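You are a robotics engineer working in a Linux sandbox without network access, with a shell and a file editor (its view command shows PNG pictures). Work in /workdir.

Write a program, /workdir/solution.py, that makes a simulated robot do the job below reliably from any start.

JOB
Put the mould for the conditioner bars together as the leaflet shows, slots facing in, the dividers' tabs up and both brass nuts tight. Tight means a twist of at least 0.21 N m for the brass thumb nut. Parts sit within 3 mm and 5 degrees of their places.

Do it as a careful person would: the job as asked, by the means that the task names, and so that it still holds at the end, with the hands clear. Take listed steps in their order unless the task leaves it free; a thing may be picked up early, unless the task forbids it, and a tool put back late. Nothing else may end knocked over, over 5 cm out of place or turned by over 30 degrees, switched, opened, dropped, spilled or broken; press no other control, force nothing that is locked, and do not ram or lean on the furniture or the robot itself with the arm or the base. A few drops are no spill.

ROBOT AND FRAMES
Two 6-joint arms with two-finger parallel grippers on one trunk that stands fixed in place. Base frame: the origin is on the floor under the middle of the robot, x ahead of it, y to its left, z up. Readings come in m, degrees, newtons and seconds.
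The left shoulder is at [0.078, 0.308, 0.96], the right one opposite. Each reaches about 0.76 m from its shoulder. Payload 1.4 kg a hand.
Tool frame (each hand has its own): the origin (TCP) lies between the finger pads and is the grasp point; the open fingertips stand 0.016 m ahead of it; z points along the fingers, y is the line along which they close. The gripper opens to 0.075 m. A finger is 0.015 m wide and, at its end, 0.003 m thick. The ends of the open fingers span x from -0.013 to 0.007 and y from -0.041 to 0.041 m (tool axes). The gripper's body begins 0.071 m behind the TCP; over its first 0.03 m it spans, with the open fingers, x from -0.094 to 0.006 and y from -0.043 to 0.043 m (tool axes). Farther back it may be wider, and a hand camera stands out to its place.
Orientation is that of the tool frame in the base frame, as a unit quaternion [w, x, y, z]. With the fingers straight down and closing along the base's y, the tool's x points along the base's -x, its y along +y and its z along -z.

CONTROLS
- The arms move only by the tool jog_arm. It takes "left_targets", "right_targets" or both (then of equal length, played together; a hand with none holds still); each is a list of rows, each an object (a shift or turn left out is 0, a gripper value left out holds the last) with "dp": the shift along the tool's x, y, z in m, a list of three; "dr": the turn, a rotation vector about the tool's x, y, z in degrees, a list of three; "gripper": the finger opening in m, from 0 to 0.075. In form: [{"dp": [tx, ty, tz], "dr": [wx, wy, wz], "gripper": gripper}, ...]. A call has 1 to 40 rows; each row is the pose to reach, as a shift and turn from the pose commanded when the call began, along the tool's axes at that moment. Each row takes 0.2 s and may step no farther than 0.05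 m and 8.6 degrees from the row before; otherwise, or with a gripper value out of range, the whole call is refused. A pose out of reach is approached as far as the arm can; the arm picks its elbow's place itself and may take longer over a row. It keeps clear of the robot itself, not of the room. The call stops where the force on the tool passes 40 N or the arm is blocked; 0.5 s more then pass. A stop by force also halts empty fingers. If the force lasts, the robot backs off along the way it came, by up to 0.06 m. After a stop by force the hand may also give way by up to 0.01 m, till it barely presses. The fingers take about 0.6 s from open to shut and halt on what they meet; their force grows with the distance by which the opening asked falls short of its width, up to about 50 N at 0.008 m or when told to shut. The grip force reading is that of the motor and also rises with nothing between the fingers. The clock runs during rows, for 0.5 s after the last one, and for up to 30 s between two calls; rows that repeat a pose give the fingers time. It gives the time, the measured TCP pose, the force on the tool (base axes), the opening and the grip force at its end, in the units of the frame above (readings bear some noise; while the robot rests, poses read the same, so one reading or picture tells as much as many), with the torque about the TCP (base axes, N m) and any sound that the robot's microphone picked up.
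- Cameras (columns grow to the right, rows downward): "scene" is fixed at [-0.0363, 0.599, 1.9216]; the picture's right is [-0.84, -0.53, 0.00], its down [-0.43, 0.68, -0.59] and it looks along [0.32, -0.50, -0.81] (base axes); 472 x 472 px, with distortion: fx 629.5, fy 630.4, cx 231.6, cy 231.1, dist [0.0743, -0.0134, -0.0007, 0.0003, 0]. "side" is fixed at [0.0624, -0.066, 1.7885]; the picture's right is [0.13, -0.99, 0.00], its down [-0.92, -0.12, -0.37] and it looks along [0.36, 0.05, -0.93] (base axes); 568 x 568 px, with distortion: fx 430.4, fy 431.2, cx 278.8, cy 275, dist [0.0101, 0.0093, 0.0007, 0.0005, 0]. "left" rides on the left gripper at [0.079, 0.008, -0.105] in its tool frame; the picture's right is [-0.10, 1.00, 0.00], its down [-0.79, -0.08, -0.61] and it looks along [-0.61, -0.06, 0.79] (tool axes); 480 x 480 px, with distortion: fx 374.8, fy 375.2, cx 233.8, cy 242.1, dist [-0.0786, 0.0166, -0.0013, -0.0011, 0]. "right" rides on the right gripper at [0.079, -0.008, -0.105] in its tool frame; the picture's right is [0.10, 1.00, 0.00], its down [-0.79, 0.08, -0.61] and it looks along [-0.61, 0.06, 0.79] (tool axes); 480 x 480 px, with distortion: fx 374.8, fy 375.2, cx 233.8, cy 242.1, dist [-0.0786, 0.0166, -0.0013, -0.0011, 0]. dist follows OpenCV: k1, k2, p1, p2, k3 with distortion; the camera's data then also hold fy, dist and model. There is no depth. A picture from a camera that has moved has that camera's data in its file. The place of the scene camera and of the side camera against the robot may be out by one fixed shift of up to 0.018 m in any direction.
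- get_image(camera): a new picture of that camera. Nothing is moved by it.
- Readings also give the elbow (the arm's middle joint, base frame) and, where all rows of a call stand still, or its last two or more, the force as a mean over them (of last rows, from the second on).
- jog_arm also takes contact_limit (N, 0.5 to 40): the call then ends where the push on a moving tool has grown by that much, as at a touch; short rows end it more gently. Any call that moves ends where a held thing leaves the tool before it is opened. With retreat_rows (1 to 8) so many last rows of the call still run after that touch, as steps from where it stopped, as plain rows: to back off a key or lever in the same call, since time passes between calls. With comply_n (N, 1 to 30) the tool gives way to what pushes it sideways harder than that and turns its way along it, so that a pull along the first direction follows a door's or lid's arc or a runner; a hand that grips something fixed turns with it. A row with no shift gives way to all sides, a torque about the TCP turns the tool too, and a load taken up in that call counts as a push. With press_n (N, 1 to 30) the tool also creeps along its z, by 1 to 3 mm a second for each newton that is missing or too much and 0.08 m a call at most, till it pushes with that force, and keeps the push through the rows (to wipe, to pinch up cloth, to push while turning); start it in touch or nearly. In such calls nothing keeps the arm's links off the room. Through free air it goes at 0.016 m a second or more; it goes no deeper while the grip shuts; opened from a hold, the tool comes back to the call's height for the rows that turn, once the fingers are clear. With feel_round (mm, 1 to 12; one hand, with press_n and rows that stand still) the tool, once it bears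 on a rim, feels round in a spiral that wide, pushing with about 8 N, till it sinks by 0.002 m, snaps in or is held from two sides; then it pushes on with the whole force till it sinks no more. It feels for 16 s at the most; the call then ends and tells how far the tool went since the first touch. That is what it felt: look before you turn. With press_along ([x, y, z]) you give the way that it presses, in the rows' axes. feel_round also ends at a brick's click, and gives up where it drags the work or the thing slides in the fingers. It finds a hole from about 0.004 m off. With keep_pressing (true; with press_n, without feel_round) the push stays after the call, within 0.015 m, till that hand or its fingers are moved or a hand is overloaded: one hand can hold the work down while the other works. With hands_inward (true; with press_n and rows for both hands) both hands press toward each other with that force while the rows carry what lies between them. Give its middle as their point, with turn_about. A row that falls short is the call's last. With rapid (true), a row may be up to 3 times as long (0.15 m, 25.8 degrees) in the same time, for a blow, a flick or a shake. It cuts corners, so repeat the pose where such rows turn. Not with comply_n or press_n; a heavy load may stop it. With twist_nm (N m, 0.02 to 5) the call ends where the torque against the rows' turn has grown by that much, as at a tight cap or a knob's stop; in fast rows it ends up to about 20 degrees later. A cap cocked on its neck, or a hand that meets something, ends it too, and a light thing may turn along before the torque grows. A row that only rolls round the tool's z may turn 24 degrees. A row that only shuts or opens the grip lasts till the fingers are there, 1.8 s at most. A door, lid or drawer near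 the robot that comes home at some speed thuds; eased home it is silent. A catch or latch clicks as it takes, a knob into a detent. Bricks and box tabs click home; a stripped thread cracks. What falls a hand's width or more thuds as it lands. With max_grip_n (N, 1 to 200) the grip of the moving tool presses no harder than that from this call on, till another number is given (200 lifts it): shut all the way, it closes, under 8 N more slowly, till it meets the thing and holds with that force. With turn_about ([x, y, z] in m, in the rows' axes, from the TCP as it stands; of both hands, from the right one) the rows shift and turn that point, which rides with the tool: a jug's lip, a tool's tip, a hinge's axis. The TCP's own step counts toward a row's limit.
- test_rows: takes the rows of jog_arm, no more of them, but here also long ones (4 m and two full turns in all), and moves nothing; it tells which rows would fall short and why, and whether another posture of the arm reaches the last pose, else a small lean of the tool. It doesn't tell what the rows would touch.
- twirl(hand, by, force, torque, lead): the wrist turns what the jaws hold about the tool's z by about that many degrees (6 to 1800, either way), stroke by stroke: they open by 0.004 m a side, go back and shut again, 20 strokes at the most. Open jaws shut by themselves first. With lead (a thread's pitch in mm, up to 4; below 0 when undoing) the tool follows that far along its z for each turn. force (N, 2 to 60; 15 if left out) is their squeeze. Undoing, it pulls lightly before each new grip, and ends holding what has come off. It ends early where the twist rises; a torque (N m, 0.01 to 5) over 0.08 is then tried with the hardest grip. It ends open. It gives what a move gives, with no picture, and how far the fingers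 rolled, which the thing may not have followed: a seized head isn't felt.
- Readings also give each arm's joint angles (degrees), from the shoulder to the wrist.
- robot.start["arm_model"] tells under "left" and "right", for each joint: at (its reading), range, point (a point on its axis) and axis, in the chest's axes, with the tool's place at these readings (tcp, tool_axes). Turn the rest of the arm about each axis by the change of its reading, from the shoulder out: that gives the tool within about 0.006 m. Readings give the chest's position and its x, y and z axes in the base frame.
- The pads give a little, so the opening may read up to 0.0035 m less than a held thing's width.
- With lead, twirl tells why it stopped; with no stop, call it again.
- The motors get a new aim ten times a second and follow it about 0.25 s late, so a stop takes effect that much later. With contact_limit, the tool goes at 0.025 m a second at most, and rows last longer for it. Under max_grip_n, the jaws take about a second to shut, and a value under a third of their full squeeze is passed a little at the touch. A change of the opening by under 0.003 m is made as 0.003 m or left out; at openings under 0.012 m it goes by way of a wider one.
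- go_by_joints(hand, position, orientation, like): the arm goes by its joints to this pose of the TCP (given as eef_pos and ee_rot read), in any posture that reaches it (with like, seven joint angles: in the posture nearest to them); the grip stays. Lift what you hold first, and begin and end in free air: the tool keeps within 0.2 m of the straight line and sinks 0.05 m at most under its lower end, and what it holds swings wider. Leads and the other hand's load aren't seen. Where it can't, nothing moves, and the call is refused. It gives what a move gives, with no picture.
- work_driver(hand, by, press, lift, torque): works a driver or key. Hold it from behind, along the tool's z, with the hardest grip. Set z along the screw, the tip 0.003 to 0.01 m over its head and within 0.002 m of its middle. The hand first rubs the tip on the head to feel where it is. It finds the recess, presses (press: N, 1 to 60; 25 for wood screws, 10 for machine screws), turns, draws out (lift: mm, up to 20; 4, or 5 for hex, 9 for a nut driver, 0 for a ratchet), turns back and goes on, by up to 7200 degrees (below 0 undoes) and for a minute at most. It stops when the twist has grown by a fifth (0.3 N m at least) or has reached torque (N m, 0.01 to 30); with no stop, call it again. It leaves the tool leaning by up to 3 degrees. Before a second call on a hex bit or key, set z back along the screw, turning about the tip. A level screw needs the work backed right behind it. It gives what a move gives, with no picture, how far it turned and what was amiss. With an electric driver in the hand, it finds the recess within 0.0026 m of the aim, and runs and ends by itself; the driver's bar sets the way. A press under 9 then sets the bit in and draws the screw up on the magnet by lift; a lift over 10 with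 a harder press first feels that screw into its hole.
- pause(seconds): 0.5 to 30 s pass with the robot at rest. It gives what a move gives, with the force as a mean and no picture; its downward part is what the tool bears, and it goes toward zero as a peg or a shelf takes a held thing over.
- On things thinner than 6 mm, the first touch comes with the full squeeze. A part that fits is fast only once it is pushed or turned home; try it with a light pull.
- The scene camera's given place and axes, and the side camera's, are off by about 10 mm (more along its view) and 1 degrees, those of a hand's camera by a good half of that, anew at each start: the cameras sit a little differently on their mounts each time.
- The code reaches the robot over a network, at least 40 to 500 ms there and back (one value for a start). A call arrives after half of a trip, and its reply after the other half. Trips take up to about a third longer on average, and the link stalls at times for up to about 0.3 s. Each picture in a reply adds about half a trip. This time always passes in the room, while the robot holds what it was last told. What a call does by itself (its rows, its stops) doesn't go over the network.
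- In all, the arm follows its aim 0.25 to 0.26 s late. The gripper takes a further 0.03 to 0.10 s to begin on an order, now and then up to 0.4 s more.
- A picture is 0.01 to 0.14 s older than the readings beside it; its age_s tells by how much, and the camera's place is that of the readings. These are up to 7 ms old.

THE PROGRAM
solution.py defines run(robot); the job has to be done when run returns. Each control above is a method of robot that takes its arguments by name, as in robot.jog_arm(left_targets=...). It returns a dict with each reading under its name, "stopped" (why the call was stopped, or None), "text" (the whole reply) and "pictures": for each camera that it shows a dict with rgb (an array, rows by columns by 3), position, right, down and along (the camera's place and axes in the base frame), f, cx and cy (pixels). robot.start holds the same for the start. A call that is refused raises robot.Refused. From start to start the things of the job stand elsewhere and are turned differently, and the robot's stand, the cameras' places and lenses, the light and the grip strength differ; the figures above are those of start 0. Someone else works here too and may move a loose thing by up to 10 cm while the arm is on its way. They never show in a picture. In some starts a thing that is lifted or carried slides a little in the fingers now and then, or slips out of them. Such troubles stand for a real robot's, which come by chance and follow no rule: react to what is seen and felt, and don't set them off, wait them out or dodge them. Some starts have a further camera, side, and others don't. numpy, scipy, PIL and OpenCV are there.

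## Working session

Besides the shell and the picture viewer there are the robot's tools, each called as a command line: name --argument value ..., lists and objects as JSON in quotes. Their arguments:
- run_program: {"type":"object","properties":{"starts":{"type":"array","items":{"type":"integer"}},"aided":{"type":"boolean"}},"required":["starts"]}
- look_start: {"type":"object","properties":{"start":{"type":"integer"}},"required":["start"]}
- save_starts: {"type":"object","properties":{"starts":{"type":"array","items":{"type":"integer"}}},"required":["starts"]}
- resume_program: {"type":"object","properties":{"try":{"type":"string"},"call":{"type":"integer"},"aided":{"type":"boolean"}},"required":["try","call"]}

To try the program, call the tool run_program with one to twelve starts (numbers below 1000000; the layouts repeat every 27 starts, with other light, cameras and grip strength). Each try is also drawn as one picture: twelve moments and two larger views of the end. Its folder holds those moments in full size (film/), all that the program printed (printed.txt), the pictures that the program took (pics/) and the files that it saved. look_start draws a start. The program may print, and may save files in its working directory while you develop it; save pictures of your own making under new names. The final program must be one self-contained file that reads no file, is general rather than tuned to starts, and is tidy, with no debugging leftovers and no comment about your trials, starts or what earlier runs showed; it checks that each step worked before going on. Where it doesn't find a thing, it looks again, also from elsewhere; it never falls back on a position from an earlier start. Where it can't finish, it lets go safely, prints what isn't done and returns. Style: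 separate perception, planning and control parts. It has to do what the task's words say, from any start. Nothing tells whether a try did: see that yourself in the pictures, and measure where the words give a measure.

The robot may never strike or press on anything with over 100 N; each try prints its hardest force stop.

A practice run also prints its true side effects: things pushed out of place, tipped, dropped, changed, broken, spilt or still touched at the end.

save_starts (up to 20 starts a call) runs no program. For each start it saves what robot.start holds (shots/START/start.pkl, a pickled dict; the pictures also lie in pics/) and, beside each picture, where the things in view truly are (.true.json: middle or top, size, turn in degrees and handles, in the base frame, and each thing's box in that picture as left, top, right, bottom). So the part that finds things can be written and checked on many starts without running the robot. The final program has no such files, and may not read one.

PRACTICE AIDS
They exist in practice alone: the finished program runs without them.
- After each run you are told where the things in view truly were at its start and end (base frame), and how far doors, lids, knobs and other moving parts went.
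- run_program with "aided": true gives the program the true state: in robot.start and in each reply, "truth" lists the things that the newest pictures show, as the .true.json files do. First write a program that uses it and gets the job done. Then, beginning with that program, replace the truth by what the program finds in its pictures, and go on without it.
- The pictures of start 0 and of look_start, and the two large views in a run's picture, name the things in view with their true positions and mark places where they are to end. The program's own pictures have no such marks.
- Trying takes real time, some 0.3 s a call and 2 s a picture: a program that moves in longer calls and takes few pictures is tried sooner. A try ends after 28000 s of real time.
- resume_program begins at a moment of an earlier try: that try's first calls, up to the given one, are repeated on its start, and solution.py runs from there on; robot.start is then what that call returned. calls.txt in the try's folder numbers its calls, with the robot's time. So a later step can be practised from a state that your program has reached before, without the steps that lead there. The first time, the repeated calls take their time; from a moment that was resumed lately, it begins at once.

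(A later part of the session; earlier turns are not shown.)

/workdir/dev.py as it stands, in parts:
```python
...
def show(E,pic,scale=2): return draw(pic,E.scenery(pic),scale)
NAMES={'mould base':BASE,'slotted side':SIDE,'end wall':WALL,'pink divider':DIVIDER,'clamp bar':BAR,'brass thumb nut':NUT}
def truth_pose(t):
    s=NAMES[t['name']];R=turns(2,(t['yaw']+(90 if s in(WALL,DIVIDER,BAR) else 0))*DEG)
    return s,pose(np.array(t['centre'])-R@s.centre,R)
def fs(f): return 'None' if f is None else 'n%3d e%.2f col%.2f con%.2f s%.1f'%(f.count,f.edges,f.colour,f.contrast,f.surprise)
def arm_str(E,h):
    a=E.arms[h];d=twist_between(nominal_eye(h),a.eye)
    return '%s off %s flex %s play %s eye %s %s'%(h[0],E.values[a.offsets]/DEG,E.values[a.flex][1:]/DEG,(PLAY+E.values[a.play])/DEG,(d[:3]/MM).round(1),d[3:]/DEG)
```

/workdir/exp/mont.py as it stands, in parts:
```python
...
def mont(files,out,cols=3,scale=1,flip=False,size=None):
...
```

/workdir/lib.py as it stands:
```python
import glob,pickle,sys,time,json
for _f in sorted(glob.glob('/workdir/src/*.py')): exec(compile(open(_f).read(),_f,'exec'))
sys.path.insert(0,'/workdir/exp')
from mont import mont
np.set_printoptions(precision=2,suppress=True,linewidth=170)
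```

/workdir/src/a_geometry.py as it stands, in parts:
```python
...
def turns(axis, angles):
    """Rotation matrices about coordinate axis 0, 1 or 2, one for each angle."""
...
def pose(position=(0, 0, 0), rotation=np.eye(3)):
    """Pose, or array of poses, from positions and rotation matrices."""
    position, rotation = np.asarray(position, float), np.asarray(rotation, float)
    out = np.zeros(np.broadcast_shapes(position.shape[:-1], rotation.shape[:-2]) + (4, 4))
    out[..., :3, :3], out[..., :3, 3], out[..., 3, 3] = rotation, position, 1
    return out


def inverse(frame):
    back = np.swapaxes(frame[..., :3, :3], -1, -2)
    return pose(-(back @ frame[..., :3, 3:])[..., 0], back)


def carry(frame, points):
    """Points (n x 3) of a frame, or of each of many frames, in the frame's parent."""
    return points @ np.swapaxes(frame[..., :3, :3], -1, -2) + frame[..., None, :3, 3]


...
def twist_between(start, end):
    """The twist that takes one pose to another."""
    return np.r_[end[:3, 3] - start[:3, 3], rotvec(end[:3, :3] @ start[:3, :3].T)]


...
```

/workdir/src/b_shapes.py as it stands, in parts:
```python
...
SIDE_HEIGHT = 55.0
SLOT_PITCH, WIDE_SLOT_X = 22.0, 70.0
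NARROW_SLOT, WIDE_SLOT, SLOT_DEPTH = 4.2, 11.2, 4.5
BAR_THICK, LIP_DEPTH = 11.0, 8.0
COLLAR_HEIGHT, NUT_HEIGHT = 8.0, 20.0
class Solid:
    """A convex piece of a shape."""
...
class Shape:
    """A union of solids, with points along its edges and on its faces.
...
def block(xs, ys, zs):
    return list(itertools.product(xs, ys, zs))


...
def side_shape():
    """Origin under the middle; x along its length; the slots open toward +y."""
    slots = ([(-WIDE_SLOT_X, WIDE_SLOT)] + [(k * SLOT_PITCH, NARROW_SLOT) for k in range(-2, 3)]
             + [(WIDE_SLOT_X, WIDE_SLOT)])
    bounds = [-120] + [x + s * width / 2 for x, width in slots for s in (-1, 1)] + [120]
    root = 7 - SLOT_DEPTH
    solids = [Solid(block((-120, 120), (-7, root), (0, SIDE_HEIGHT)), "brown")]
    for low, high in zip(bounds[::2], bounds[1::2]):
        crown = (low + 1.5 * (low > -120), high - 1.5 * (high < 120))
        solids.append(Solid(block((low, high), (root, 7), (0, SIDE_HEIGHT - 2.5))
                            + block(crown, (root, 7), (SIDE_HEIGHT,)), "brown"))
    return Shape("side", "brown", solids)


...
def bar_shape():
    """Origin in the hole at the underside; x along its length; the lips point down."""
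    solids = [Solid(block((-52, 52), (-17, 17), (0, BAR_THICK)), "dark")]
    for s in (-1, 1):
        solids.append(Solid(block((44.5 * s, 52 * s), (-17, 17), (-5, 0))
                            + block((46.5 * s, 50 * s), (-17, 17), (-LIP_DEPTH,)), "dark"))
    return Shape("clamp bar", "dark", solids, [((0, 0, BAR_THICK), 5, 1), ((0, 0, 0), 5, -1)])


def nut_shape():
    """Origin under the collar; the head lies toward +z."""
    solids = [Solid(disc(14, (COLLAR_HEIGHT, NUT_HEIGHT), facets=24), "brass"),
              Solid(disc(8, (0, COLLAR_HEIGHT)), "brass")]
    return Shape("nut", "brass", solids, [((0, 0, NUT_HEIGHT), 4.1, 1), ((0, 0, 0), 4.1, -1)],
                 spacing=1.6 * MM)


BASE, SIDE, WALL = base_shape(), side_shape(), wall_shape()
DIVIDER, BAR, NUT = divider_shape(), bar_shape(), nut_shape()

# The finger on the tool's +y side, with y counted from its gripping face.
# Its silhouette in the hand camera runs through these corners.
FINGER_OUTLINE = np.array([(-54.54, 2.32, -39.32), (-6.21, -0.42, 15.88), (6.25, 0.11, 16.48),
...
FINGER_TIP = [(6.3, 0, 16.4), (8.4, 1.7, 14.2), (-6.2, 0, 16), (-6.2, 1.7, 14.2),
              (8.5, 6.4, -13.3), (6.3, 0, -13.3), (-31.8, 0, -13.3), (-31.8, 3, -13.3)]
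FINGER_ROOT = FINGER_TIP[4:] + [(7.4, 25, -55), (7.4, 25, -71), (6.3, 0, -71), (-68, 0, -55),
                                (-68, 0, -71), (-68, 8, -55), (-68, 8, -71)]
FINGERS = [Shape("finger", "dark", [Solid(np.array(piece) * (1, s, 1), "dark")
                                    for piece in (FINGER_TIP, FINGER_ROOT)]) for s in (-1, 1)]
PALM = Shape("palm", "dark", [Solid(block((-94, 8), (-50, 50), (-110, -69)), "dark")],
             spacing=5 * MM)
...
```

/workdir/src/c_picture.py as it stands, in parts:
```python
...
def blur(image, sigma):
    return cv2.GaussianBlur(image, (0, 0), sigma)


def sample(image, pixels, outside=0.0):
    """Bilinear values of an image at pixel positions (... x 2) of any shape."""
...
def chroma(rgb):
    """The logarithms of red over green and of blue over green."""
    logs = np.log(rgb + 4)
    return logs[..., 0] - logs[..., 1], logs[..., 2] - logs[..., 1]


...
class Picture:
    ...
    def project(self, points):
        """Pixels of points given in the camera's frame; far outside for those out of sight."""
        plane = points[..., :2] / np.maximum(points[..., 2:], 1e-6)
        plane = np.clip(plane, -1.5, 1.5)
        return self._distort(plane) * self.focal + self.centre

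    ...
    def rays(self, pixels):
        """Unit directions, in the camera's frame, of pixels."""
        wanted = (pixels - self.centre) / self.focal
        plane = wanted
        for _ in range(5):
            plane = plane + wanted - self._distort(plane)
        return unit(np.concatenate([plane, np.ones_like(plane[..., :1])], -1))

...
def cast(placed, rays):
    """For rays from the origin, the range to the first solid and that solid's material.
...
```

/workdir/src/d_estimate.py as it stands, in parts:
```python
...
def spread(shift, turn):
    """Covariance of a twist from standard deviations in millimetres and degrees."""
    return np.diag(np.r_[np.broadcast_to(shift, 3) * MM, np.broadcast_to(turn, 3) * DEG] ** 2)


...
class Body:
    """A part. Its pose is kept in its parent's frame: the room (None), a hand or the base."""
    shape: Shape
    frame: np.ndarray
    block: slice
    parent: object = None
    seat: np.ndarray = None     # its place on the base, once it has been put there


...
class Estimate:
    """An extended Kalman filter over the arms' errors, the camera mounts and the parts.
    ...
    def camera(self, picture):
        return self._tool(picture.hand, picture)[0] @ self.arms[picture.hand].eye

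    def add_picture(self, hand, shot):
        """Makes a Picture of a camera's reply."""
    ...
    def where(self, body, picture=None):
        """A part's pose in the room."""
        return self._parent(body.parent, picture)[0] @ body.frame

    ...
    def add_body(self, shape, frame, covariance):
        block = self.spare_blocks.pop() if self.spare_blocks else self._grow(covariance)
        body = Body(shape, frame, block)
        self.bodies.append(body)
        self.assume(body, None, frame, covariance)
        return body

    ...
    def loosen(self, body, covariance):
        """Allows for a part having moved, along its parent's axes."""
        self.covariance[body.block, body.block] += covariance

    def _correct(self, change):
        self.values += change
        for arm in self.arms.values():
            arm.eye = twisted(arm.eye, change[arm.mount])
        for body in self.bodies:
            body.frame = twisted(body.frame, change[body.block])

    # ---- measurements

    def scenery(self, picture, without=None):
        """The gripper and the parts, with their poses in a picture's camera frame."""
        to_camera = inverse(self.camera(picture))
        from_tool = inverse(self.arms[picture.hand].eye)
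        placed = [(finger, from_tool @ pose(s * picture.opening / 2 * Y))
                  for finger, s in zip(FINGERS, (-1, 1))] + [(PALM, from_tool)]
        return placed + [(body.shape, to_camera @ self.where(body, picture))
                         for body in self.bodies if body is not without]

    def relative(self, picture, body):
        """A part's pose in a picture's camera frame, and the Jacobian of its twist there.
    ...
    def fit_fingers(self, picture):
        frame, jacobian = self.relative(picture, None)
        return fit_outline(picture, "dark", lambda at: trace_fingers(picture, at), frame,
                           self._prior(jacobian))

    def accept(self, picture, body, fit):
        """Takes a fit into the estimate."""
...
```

```bash
cd /workdir; cat > t2.py <<'E'
from dev import *
import sys
def load(s):
    if s==0:
        L=pickle.load(open('runs/004_start0/log.pkl','rb'));out=[];w={h:0.075 for h in HANDS}
        for o in L:
            for h in HANDS:
                if h+'_grip_width' in o:w[h]=o[h+'_grip_width']
            for h,p in (o.get('pictures') or {}).items():
                if h in HANDS and 'left_eef_pos' not in o: out.append((h,w[h],p))
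        return out,[]
    D=pickle.load(open(f'runs/006_start{s}/D.pkl','rb'))
    return [(d['hand'],d['o'][d['hand']+'_grip_width'],d['pic']) for d in D if d['hand'] in HANDS],[t for d in D for t in d['truth']]
def setup(s,verbose=True):
    L,tr=load(s);E=Estimate();T={}
    for t in json.load(open(f'shots/{s}/pics/000_scene.true.json'))['things']+tr:
        if t['name'] in NAMES: T[(t['name'],)+tuple(np.round(t['centre'],2))]=t
    P=[]
    for h,w,p in L:
        E.arms[h].opening=w;P.append(E.add_picture(h,p))
        if w>0.07:
            f=E.fit_fingers(P[-1])
            if f.edges>.7 and sum(q.hand==h for q in P)<4:E.accept(P[-1],None,f)
    B=[]
    for t in T.values():
        sh,F=truth_pose(t);k=t['tilt']+.3
        if t['tilt']>20: continue
        b=E.add_body(sh,F,spread((.7,.7,.5),(k,k,.5)));b.t=t;B.append(b)
    return E,P,B
if __name__=='__main__':
    s=int(sys.argv[1]);E,P,B=setup(s)
    for it in range(2):
      for i,p in enumerate(P):
        if s==0 and i in(3,4,5):continue
        for b in sorted(B,key=lambda b:-b.shape.radius):
            if it==0 and b.shape not in(BASE,BAR,WALL,NUT):continue
            if it==1 and b.shape in(BASE,BAR,WALL,NUT):continue
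            t=time.time();f=E.fit(p,b)
            if f and b.shape is SIDE and not hasattr(b,'ok'):
                F=b.frame;b.frame=F@pose((0,0,0),turns(2,np.pi));g=E.fit(p,b);print('   flip',fs(f),fs(g))
                if g and g.edges*g.count>f.edges*f.count:f=g
                else:b.frame=F
            if f:
                ok=f.edges>.35 and f.count>30 and f.surprise<5 and f.colour>0.4
                print(i,p.hand[0],b.shape.name,fs(f),'%.2f'%(time.time()-t),ok)
                if ok:E.accept(p,b,f);b.ok=1
    for h in HANDS:print(arm_str(E,h))
    for b in B:print(b.shape.name,twist_between(truth_pose(b.t)[1],b.frame)/[MM,MM,MM,DEG,DEG,DEG])
    pickle.dump((E,P,B),open(f'v/fit{s}.pkl','wb'))
    mont([show(E,P[int(i)],1.6) for i in sys.argv[2:]],'v/a.png',2)
E
python3 t2.py 0 1 7 9 11
```

```text
0 r base n260 e0.87 col0.58 con0.53 s0.8 0.08 True
0 r clamp bar n106 e0.67 col0.69 con0.62 s1.2 0.02 True
0 r nut n 99 e0.95 col0.87 con0.95 s1.6 0.02 True
0 r nut n 95 e0.95 col0.82 con0.97 s1.6 0.02 True
1 r base n260 e0.78 col0.68 con0.62 s3.9 0.04 True
1 r clamp bar n 59 e0.68 col0.62 con0.75 s1.3 0.01 True
1 r nut n 41 e0.90 col0.88 con0.88 s0.3 0.02 True
1 r nut n 12 e0.77 col0.67 con0.95 s0.4 0.01 False
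2 r base n260 e0.73 col0.65 con0.59 s2.2 0.03 True
2 r clamp bar n 98 e0.62 col0.89 con0.75 s1.0 0.02 True
2 r nut n 65 e0.89 col0.88 con0.95 s0.4 0.02 True
6 r base n260 e0.79 col0.74 con0.42 s3.2 0.03 True
6 r end wall n 94 e0.99 col0.84 con0.92 s4.6 0.02 True
6 r end wall n106 e0.71 col0.52 con0.39 s2.9 0.02 True
7 r base n254 e0.75 col0.73 con0.42 s0.4 0.03 True
7 r end wall n 92 e1.00 col0.85 con0.93 s2.3 0.02 True
7 r end wall n 56 e0.58 col0.41 con0.29 s1.3 0.01 True
8 r end wall n108 e0.98 col0.90 con0.66 s2.3 0.02 True
8 r end wall n 66 e0.98 col0.93 con0.91 s1.3 0.02 True
9 r end wall n142 e0.77 col0.32 con0.54 s1.5 0.04 False
9 r end wall n143 e0.76 col0.44 con0.55 s2.0 0.04 True
10 l clamp bar n 72 e0.70 col0.84 con0.92 s1.1 0.05 True
10 l nut n 59 e0.96 col0.85 con0.96 s1.3 0.03 True
10 l nut n 94 e0.96 col0.82 con0.95 s2.4 0.02 True
12 l base n 18 e1.00 col0.50 con0.76 s3.4 0.04 False
12 l clamp bar n 31 e0.63 col0.25 con0.15 s2.9 0.04 False
12 l nut n 98 e0.86 col0.78 con0.88 s3.5 0.05 True
12 l nut n 93 e0.85 col0.83 con0.88 s2.4 0.02 True
13 l base n 64 e0.75 col0.51 con0.65 s3.0 0.03 True
13 l clamp bar n 36 e0.60 col0.28 con0.18 s0.7 0.01 False
13 l nut n 88 e0.90 col0.44 con0.38 s1.7 0.02 True
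13 l nut n 89 e0.84 col0.78 con0.70 s2.6 0.02 True
14 l clamp bar n169 e0.89 col0.85 con0.84 s5.0 0.07 True
14 l nut n 26 e0.82 col0.65 con0.67 s2.9 0.01 False
15 l clamp bar n206 e0.71 col0.82 con0.56 s3.0 0.05 True
   flip n 54 e0.90 col0.69 con0.59 s2.6 n 51 e0.91 col0.70 con0.59 s2.6
0 r side n 54 e0.90 col0.69 con0.59 s2.6 0.04 True
   flip n 64 e0.91 col0.75 con0.55 s2.7 n212 e0.85 col0.81 con0.50 s3.7
0 r side n212 e0.85 col0.81 con0.50 s3.7 0.05 True
0 r divider n 20 e0.11 col0.49 con0.00 s0.9 0.01 False
1 r side n 22 e0.96 col0.81 con0.69 s3.5 0.02 False
2 r side n 20 e0.65 col0.88 con0.50 s0.8 0.02 False
2 r side n 37 e0.75 col0.95 con0.00 s1.7 0.02 True
6 r divider n127 e0.78 col0.80 con0.58 s1.0 0.02 True
6 r divider n 77 e0.95 col0.97 con0.42 s1.2 0.02 True
6 r divider n128 e0.64 col0.88 con0.61 s2.1 0.02 True
6 r divider n145 e0.81 col0.79 con0.48 s2.9 0.02 True
6 r divider n 31 e0.99 col0.36 con0.21 s2.7 0.01 False
7 r divider n136 e0.70 col0.75 con0.47 s1.0 0.02 True
7 r divider n 81 e0.69 col0.98 con0.43 s0.6 0.02 True
7 r divider n141 e0.62 col0.86 con0.50 s0.5 0.02 True
7 r divider n 91 e0.77 col0.78 con0.46 s2.9 0.02 True
8 r divider n128 e0.65 col0.83 con0.55 s2.5 0.02 True
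8 r divider n142 e0.77 col0.83 con0.57 s2.0 0.02 True
8 r divider n130 e0.80 col0.95 con0.80 s0.9 0.02 True
8 r divider n128 e0.88 col0.93 con0.82 s1.2 0.02 True
8 r divider n 78 e0.67 col0.70 con0.55 s1.5 0.02 True
10 l side n258 e0.70 col0.76 con0.38 s2.1 0.03 True
10 l side n260 e0.53 col0.86 con0.48 s2.4 0.03 True
11 l side n182 e0.68 col0.70 con0.33 s2.3 0.05 True
11 l side n260 e0.47 col0.86 con0.44 s2.7 0.03 True
12 l side n145 e0.79 col0.74 con0.39 s3.2 0.03 True
12 l side n112 e0.73 col0.88 con0.54 s2.0 0.02 True
13 l side n 80 e0.94 col0.71 con0.77 s2.1 0.02 True
13 l side n 77 e0.83 col0.83 con0.54 s3.3 0.02 True
14 l side n259 e0.26 col0.27 con0.27 s2.1 0.04 False
15 l side n 34 e0.91 col0.38 con0.64 s2.2 0.02 False
15 l side n260 e0.49 col0.64 con0.57 s2.9 0.03 True
l off [-2.05 -0.54  0.24  1.29 -3.55 -0.65] flex [ 0.09 -0.07  0.45 -0.11 -0.01] play [0.08 0.14 0.04 0.06 0.2  0.11] eye [-11.2   6.2  13.6] [-0.64  1.15 -0.49]
r off [-0.05  0.26 -0.78  1.75 -0.49  0.22] flex [ 0.03 -0.06 -0.37  0.01 -0.  ] play [0.3  0.06 0.06 0.14 0.02 0.16] eye [ 6.7  2.6 -8.1] [0.26 0.15 0.01]
base [-0.85  0.63 -1.01 -0.11 -0.14 -0.07]
side [ 0.54 -0.26  0.46  0.2  -0.09  0.97]
end wall [ 0.91 -1.37 -0.04 -0.44 -0.2   0.03]
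clamp bar [-1.61  0.7  -0.65 -2.73 -4.26 -0.66]
side [  -0.43    0.85    0.79    0.2     0.18 -179.33]
end wall [ 0.56 -1.12  0.11 -0.41 -0.25  0.16]
clamp bar [-0.84  0.54 -0.18 -2.   -3.81 -0.28]
divider [ 0.1  -0.49  0.11  0.05 -0.22  0.09]
divider [ 0.18 -0.68  0.42 -0.48 -0.1   0.11]
divider [-0.33 -0.37  0.18 -0.38 -0.11  0.11]
divider [-0.25  0.54  0.14  0.42  0.16  0.01]
divider [-0.77 -0.31 -0.01  0.03 -0.07  0.01]
nut [ 0.41  0.06 -0.6  -0.02  0.16 -0.  ]
nut [-0.58  0.82 -0.47 -0.02  0.19  0.02]
```

View /workdir/v/a.png

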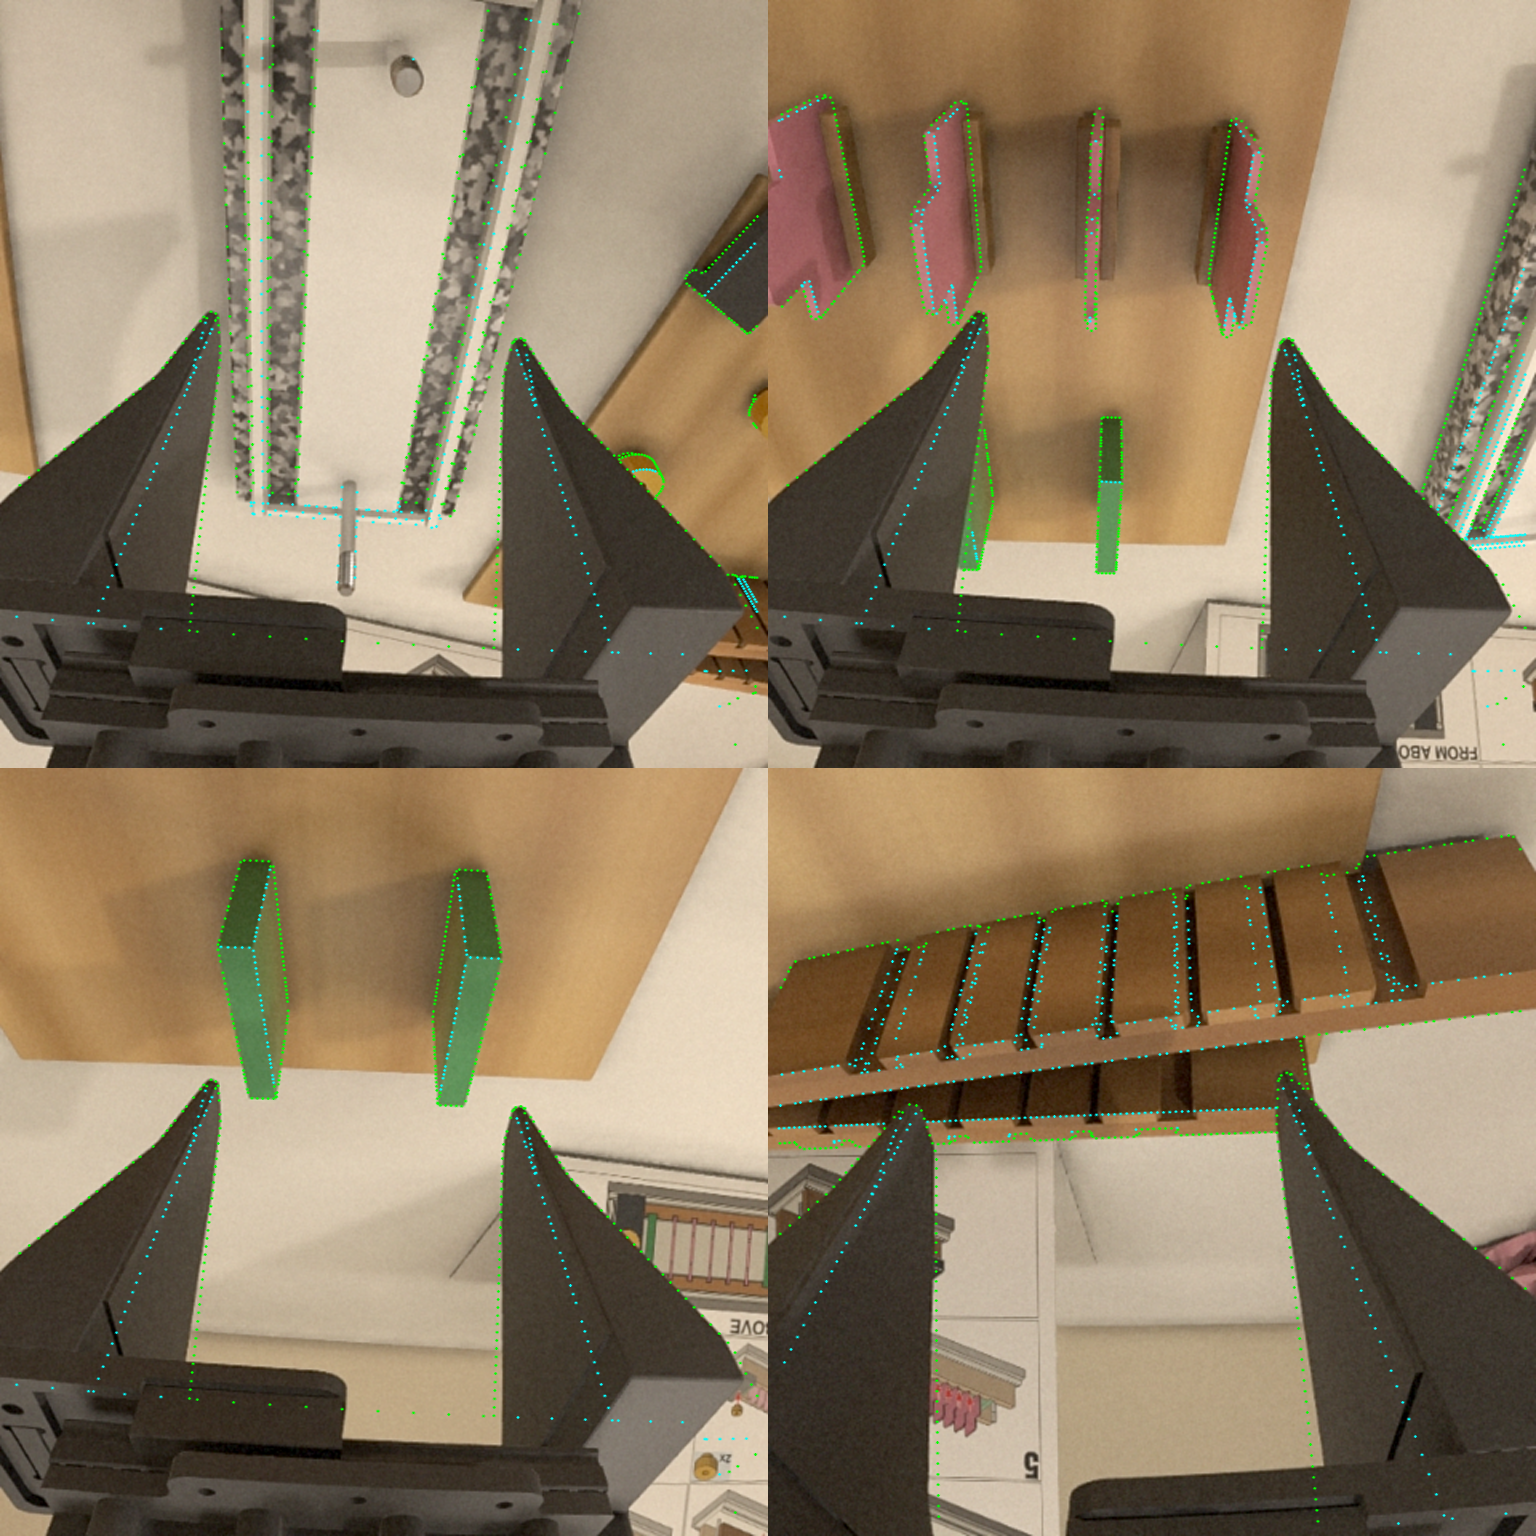

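```bash
cd /workdir; cat > t3.py <<'E'
from dev import *
E,P,B=pickle.load(open('v/fit0.pkl','rb'))
def rect(p,b,o,u,v,ur,vr,s,tick=10,refit=True,g=.6):
    F=E.relative(p,b)[0]
    U,V=np.meshgrid(np.arange(ur[0],ur[1],1/s),np.arange(vr[1],vr[0],-1/s))
    pts=(np.array(o)+U[...,None]*u+V[...,None]*v)*MM
    im=sample(p.rgb,p.project(carry(F,pts.reshape(-1,3))).reshape(U.shape+(2,)))
    im=(255*(im[...,::-1]/255)**g).astype('u1').copy()
    for x in range(-200,200,tick):
        c=int(round((x-ur[0])*s));cv2.line(im,(c,0),(c,8),(255,0,0),1);cv2.putText(im,str(x),(c+1,18),0,.35,(255,0,0))
        r=int(round((vr[1]-x)*s));cv2.line(im,(0,r),(8,r),(255,0,0),1);cv2.putText(im,str(x),(10,r+3),0,.35,(255,0,0))
    return im
if __name__=='__main__':
    S=[b for b in B if b.shape.name=='side'];b=S[1]
    a=rect(P[11],b,(0,7,0),X,Z,(-125,125),(-4,60),6);c=rect(P[11],b,(0,0,55),X,Y,(-125,125),(-12,12),6);d=rect(P[10],b,(0,7,0),X,Z,(-125,125),(-4,60),6)
    cv2.imwrite('v/a.png',np.vstack([a,c,d]))
    for im in(a,d):
        g=im[6*25:6*40].mean((0,2));g=np.convolve(g,np.ones(3)/3,'same');dg=np.gradient(g)
        k=[i for i in range(20,len(g)-20) if abs(dg[i])>1.8 and abs(dg[i])==abs(dg[i-6:i+7]).max()];print([(round(i/6-125,1),int(np.sign(dg[i]))) for i in k])
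E
python3 t3.py
```

```text
[(-121.5, 1), (-119.8, 1), (-117.3, 1), (-80.3, -1), (-69.8, 1), (-49.2, -1), (-47.5, -1), (-45.8, 1), (-25.2, -1), (-21.7, 1), (-1.0, -1), (0.7, -1), (2.5, 1), (23.5, -1), (26.5, 1), (47.2, -1), (50.5, 1), (71.0, -1), (81.5, 1), (116.8, -1), (118.2, -1)]
[(-80.3, -1), (-70.5, 1), (-49.2, -1), (-46.3, 1), (-25.5, -1), (-22.0, 1), (-1.0, -1), (1.5, 1), (24.0, -1), (26.0, 1), (47.3, -1), (50.3, 1), (120.7, 1)]
```

View /workdir/v/a.png

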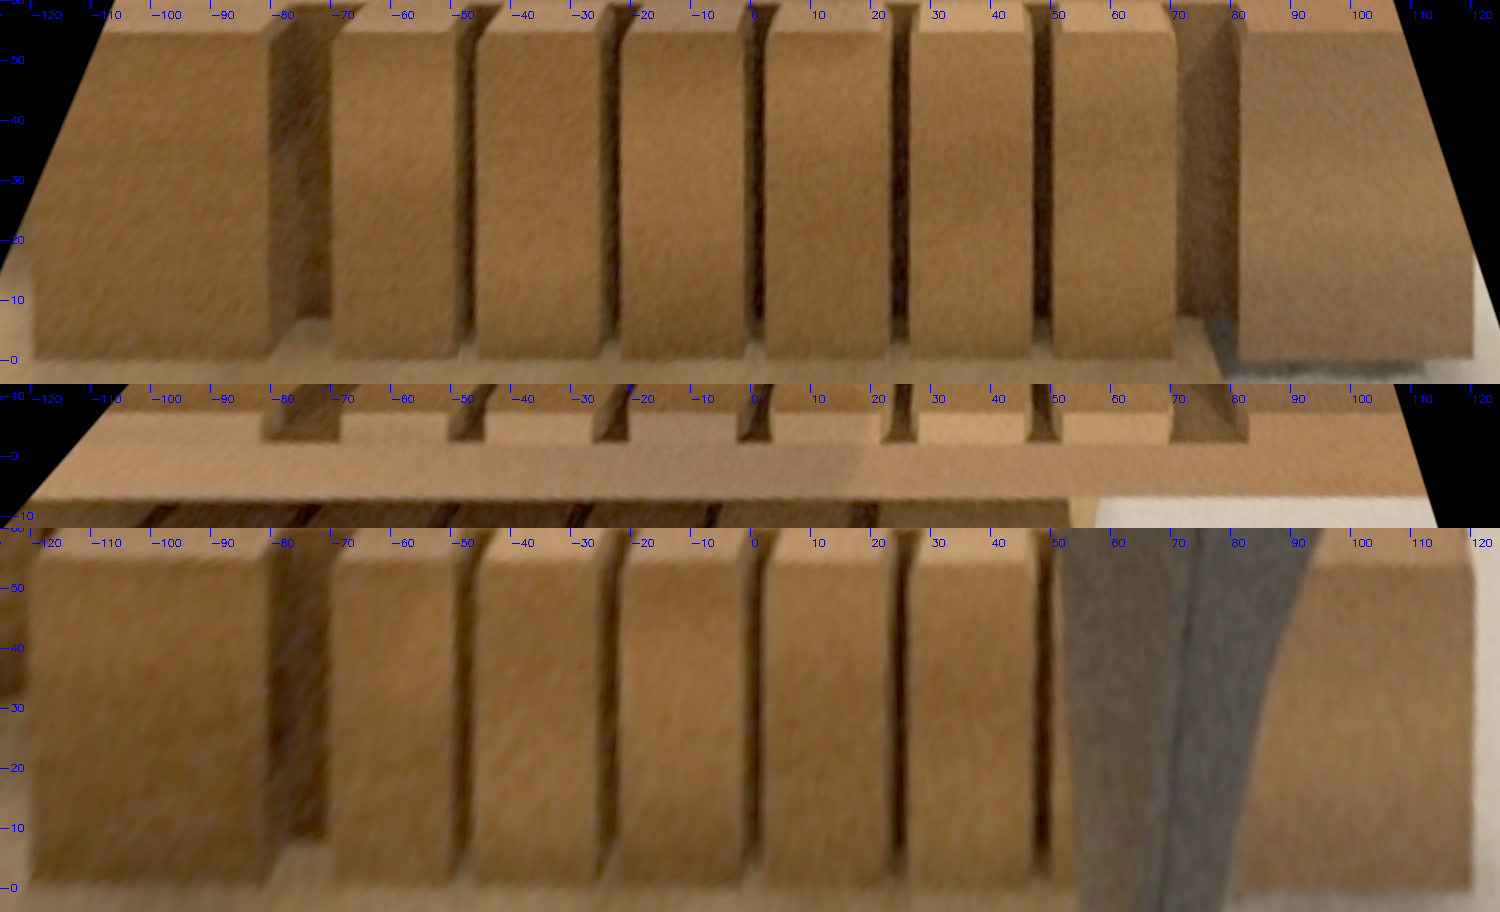

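```bash
cd /workdir; python3 - <<'E'
s=open('src/b_shapes.py').read()
s=s.replace("= 22.0, 70.0","= 24.0, 75.5").replace("= 4.2, 11.2, 4.5","= 3.6, 10.6, 4.7").replace("low + 1.5 * (low > -120), high - 1.5 * (high < 120)","low + 1.2 * (low > -120), high - 1.2 * (high < 120)").replace("SIDE_HEIGHT - 2.5","SIDE_HEIGHT - 3")
s=s.replace("block((-94, 8), (-50, 50), (-110, -69))","block((-94, 8), (-50, 50), (-110, -63))")
s=s.replace("(-31.8, 0, -13.3), (-31.8, 3, -13.3)]","(-31.8, 0.7, -13.3), (-31.8, 3, -13.3)]").replace("(-68, 0, -55),\n                                (-68, 0, -71)","(-68, 2, -55),\n                                (-68, 2, -71)")
open('src/b_shapes.py','w').write(s)
E
python3 t2.py 0 8 13 14 15 | tail -16; cat > t4.py <<'E'
from t3 import *
def by(n):return [b for b in B if b.shape.name==n]
def re(p,b):
    E.loosen(b,spread(1,1));f=E.fit(p,b);E.accept(p,b,f);print(b.shape.name,fs(f))
ims=[]
d=by('divider')[0];re(P[8],d);sg=np.sign(inverse(E.relative(P[8],d)[0])[1,3]);ims.append(rect(P[8],d,(0,1.5*sg,0),X,Z,(-40,40),(-4,76),6))
for w in by('end wall')[:1]:re(P[8],w);sg=np.sign(inverse(E.relative(P[8],w)[0])[1,3]);ims.append(rect(P[8],w,(0,5*sg,0),X,Z,(-40,40),(-4,76),6))
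b=by('clamp bar')[0];re(P[14],b);ims.append(rect(P[14],b,(0,0,11),X,Y,(-56,56),(-25,25),6,5))
re(P[15],b);sg=np.sign(inverse(E.relative(P[15],b)[0])[1,3]);ims.append(rect(P[15],b,(0,17*sg,0),X,Z,(-56,56),(-15,20),6,5,g=.4))
b=by('clamp bar')[1];re(P[12],b);sg=np.sign(inverse(E.relative(P[12],b)[0])[1,3]);ims.append(rect(P[12],b,(0,17*sg,0),X,Z,(-56,56),(-15,20),6,5,g=.4))
n=by('nut')[1];re(P[13],n);im=show(E,P[13],5);ims.append(im[950:1500,700:1300])
mont(ims,'v/b.png',2)
E
python3 t4.py
```

```text
l off [-1.99 -0.28  0.12  1.36 -3.4  -0.49] flex [ 0.07 -0.07  0.33 -0.12 -0.01] play [0.07 0.11 0.02 0.05 0.21 0.16] eye [-11.3   6.5  13.6] [-0.56  1.18 -0.42]
r off [-0.11  0.23 -0.77  1.73 -0.56  0.06] flex [ 0.03 -0.06 -0.36  0.02 -0.  ] play [0.29 0.06 0.06 0.14 0.02 0.16] eye [ 6.7  2.6 -8.1] [0.27 0.13 0.02]
base [-0.88  0.61 -1.01 -0.08 -0.15  0.04]
side [ 0.52  0.07  0.5   0.11 -0.15  0.67]
end wall [ 0.8  -1.47 -0.01 -0.41 -0.22  0.07]
clamp bar [-1.44  0.87 -0.88 -2.68 -4.1  -0.49]
side [  -0.29    0.71    0.75    0.32    0.03 -179.67]
end wall [ 0.47 -1.21  0.1  -0.38 -0.27  0.23]
clamp bar [-1.08  0.48 -0.18 -1.9  -3.87 -0.19]
divider [-0.03 -0.71  0.1   0.09 -0.24  0.14]
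divider [ 0.08 -0.89  0.4  -0.43 -0.12  0.15]
divider [-0.4  -0.55  0.15 -0.33 -0.12  0.15]
divider [-0.28  0.39  0.09  0.46  0.12  0.03]
divider [0. 0. 0. 0. 0. 0.]
nut [ 0.06  0.15 -0.42  0.02  0.2  -0.01]
nut [-0.87  0.84 -0.29  0.03  0.24  0.04]
divider n128 e0.66 col0.81 con0.55 s0.9
end wall n107 e0.98 col0.90 con0.70 s0.7
clamp bar n169 e0.81 col0.97 con0.96 s1.7
clamp bar n206 e0.71 col0.82 con0.57 s1.5
clamp bar n 27 e0.69 col0.26 con0.15 s1.6
nut n 89 e0.85 col0.78 con0.71 s0.8
```

View /workdir/v/b.png

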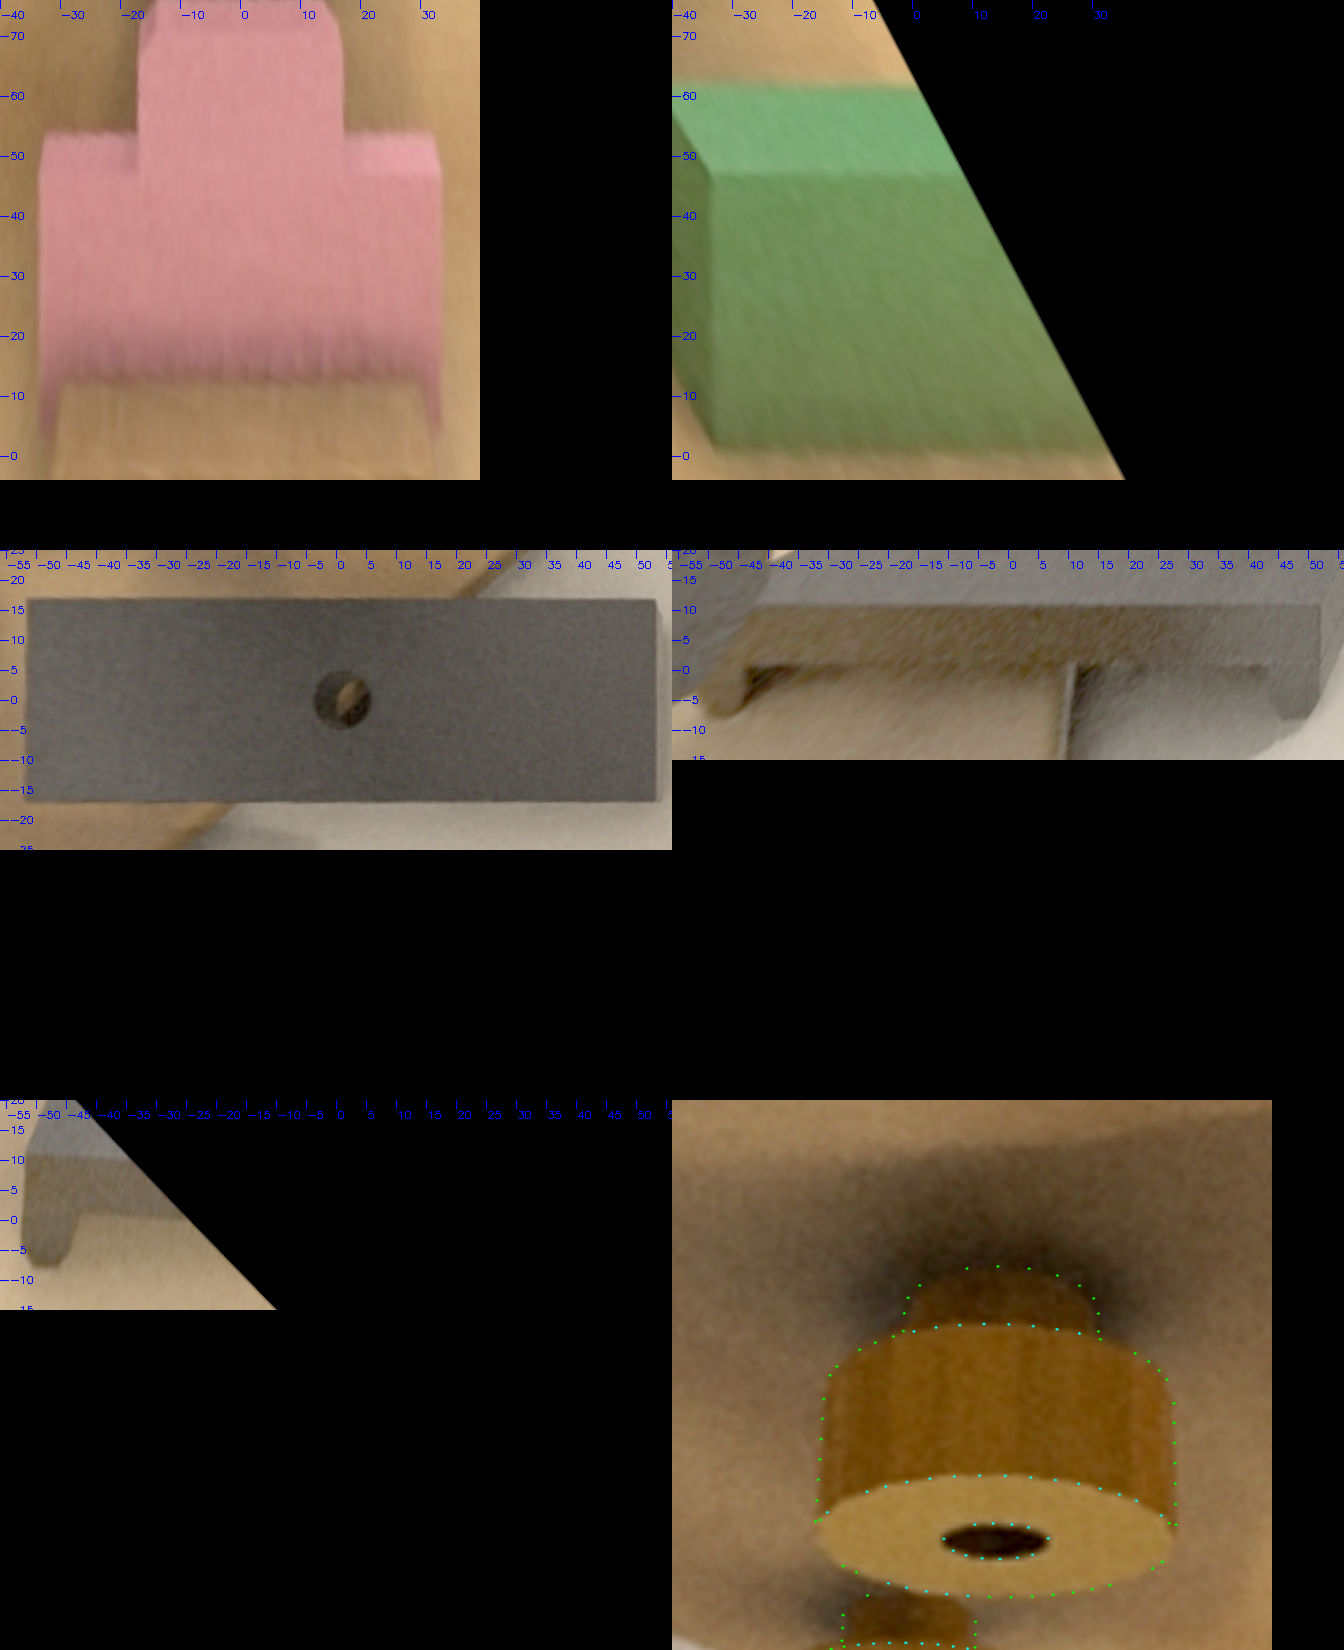

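```bash
cd /workdir; python3 - <<'E'
s=open('src/b_shapes.py').read()
s=s.replace("BAR_THICK, LIP_DEPTH = 11.0, 8.0","BAR_THICK, LIP_DEPTH = 10.0, 9.0")
s=s.replace("block((-52, 52), (-17, 17), (0, BAR_THICK))","block((-52.2, 52.2), (-17, 17), (0, BAR_THICK))").replace("block((44.5 * s, 52 * s), (-17, 17), (-5, 0))","block((43.9 * s, 52.2 * s), (-17, 17), (-5.5, 0))").replace("(46.5 * s, 50 * s)","(45.8 * s, 50.2 * s)").replace("BAR_THICK), 5, 1), ((0, 0, 0), 5, -1)","BAR_THICK), 4.7, 1), ((0, 0, 0), 4.7, -1)")
s=s.replace('''bar_shape(), nut_shape()
''','''bar_shape(), nut_shape()
HOLDER = Shape("holder", "board", [Solid(block((-30, 30), (2 * s, 7.5 * s), (0, 14)), "board")
                                   for s in (-1, 1)])
''')
open('src/b_shapes.py','w').write(s)
s=open('src/d_estimate.py').read()
s=s.replace('''    seat: np.ndarray = None ''','''    in_holder: bool = False
    seat: np.ndarray = None ''')
s=s.replace('''        return placed + [(body.shape, to_camera @ self.where(body, picture))
                         for body in self.bodies if body is not without]
''','''        for body in self.bodies:
            frame = to_camera @ self.where(body, picture)
            placed += [(body.shape, frame)] * (body is not without) + [(HOLDER, frame)] * body.in_holder
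        return placed
''')
open('src/d_estimate.py','w').write(s)
s=open('t2.py').read()
s=s.replace("b.t=t;","b.t=t;b.in_holder=sh is DIVIDER;")
open('t2.py','w').write(s)
E
for s in 0 3 8 14 17 25; do python3 t2.py $s 1 | grep -E "^[lr] off"; done
cat > t5.py <<'E'
from dev import *
R=[]
for s in (0,3,8,14,17,25):
    E,P,B=pickle.load(open(f'v/fit{s}.pkl','rb'))
    for p in P:
        w=np.median(np.vstack(E.arms[p.hand].whites),0)
        U=np.stack(np.meshgrid(np.arange(0,480,2),np.arange(0,480,2)),-1).astype(float);rays=p.rays(U).reshape(-1,3)
        r,m=cast(E.scenery(p),rays);C=E.camera(p);d=rays@C[:3,:3].T;g=C[:3,3]+d*((.74-C[2,3])/np.minimum(d[:,2],-1e-3))[:,None]
        m[(m=='')&(g[:,0]>.42)&(g[:,0]<.62)&(g[:,1]>-.6)&(g[:,1]<.33)]='other';m[(m=='dark')&(r<.15)]='finger';m=m.reshape(240,240)
        soft=blur(p.rgb,1.);a,b=chroma(soft);L=soft.mean(2)/np.percentile(soft[...,0],92)
        for k in('pink','green','brass','brown','dark','granite','other','finger','board'):
            M=cv2.erode((m==k).astype('u1'),np.ones((3,3)))>0
            R+=[(k,s,np.c_[a[::2,::2][M]-w[0],b[::2,::2][M]-w[1],L[::2,::2][M]])]
pickle.dump(R,open('v/col.pkl','wb'))
ims=[]
for k in('pink','green','brass','brown','dark','granite','other','finger'):
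    V=np.vstack([x[2] for x in R if x[0]==k]);H=np.histogram2d(V[:,1],V[:,0],bins=(190,160),range=((-1.5,.4),(-.8,.8)))[0][::-1]
    im=cv2.applyColorMap(cv2.resize((np.log1p(H)/np.log1p(H.max())*255).astype('u1'),(400,475),interpolation=cv2.INTER_NEAREST),cv2.COLORMAP_INFERNO)
    for t in np.arange(-1.4,.81,.2):
        x=int((t+.8)*250);y=int((.4-t)*250);cv2.line(im,(x,0),(x,475),(70,70,70) if abs(t)>.01 else (200,200,200));cv2.line(im,(0,y),(400,y),(70,70,70) if abs(t)>.01 else (200,200,200))
    cv2.putText(im,k,(5,15),0,.6,(255,255,255));ims.append(im);print(k,np.percentile(V[:,2],[1,10,50,90,99]))
mont(ims,'v/a.png',4)
E
python3 t5.py
```

```text
l off [-2.08 -0.11  0.05  1.19 -3.6  -0.74] flex [ 0.05 -0.05  0.54 -0.12 -0.  ] play [0.07 0.1  0.05 0.06 0.22 0.14] eye [-11.2   6.1  13.6] [-0.68  1.14 -0.53]
r off [-0.09  0.26 -0.8   1.75 -0.51  0.13] flex [ 0.03 -0.06 -0.35  0.07 -0.  ] play [0.29 0.07 0.06 0.14 0.01 0.16] eye [ 6.7  2.5 -8. ] [ 0.23  0.12 -0.01]
l off [-0.63 -0.64 -0.78  1.2   0.01  6.09] flex [ 0.14 -0.04 -0.02  0.28  0.01] play [-0.04  0.11  0.02  0.04 -0.09  0.07] eye [4.1 0.8 3.8] [-0.26  0.36 -0.74]
r off [-0.6  -1.41  0.82 -1.46  0.44  1.97] flex [0.01 0.03 0.39 0.05 0.02] play [0.14 0.12 0.11 0.17 0.01 0.12] eye [3.7 1.5 2.1] [-0.16 -0.23  0.1 ]
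l off [ 1.38  2.76 -3.33  4.19  1.94 -2.04] flex [-0.02 -0.09 -0.19  0.1   0.  ] play [0.26 0.06 0.05 0.03 0.09 0.06] eye [-4.6 -5.1  6.2] [0.15 0.56 0.02]
r off [-0.41 -1.78  1.38 -1.44  0.14 -1.53] flex [0.02 0.03 0.17 0.23 0.  ] play [0.11 0.06 0.1  0.03 0.2  0.09] eye [-3.4 -4.5  9.8] [1.29 0.07 0.55]
l off [ 0.52 -0.46 -2.11  1.38  1.35 -0.28] flex [ 0.13 -0.05 -0.02  0.12  0.  ] play [0.07 0.12 0.07 0.06 0.08 0.09] eye [-13.1   2.4   6.1] [-0.62  0.27 -0.58]
r off [-0.86 -2.45  1.1  -1.62  0.45 -0.91] flex [ 0.11  0.02 -0.16  0.21  0.01] play [0.12 0.02 0.08 0.06 0.1  0.03] eye [-0.5  3.4  0.2] [0.17 0.   0.29]
l off [-0.28 -0.18 -0.42  0.4  -0.13  0.4 ] flex [ 0.03 -0.02 -0.09  0.24  0.01] play [-0.03  0.07  0.08  0.04 -0.03  0.07] eye [-2.  -5.4  6.9] [ 0.12  0.3  -0.09]
r off [-0.84 -1.41 -0.12 -0.69 -1.63 -0.68] flex [ 0.12  0.01 -0.22  0.07  0.01] play [-0.    0.02  0.05  0.02 -0.01  0.07] eye [1.4 5.1 7.1] [-0.41 -0.16 -0.08]
l off [ 2.19  0.72 -1.31  0.89  3.5  -0.45] flex [-0.06 -0.03  0.33  0.05  0.  ] play [-0.01  0.17  0.1   0.14  0.06  0.11] eye [-1.9  1.1  9.9] [-0.27  0.89 -0.57]
r off [ 0.65  0.55 -1.53  2.04  0.74 -0.14] flex [ 0.02 -0.05 -0.45  0.5   0.  ] play [-0.03  0.05  0.06  0.05  0.1   0.06] eye [ 1.8  3.5 -0.6] [ 0.79 -0.23  0.25]
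pink [0.24 0.32 0.45 0.62 0.77]
green [0.17 0.22 0.34 0.47 0.61]
brass [0.11 0.3  0.53 0.78 0.84]
brown [0.07 0.18 0.3  0.49 0.61]
dark [0.08 0.18 0.28 0.34 0.49]
granite [0.21 0.31 0.48 0.7  0.96]
other [0.31 0.47 0.66 0.92 1.  ]
finger [0.04 0.11 0.18 0.37 0.9 ]
```

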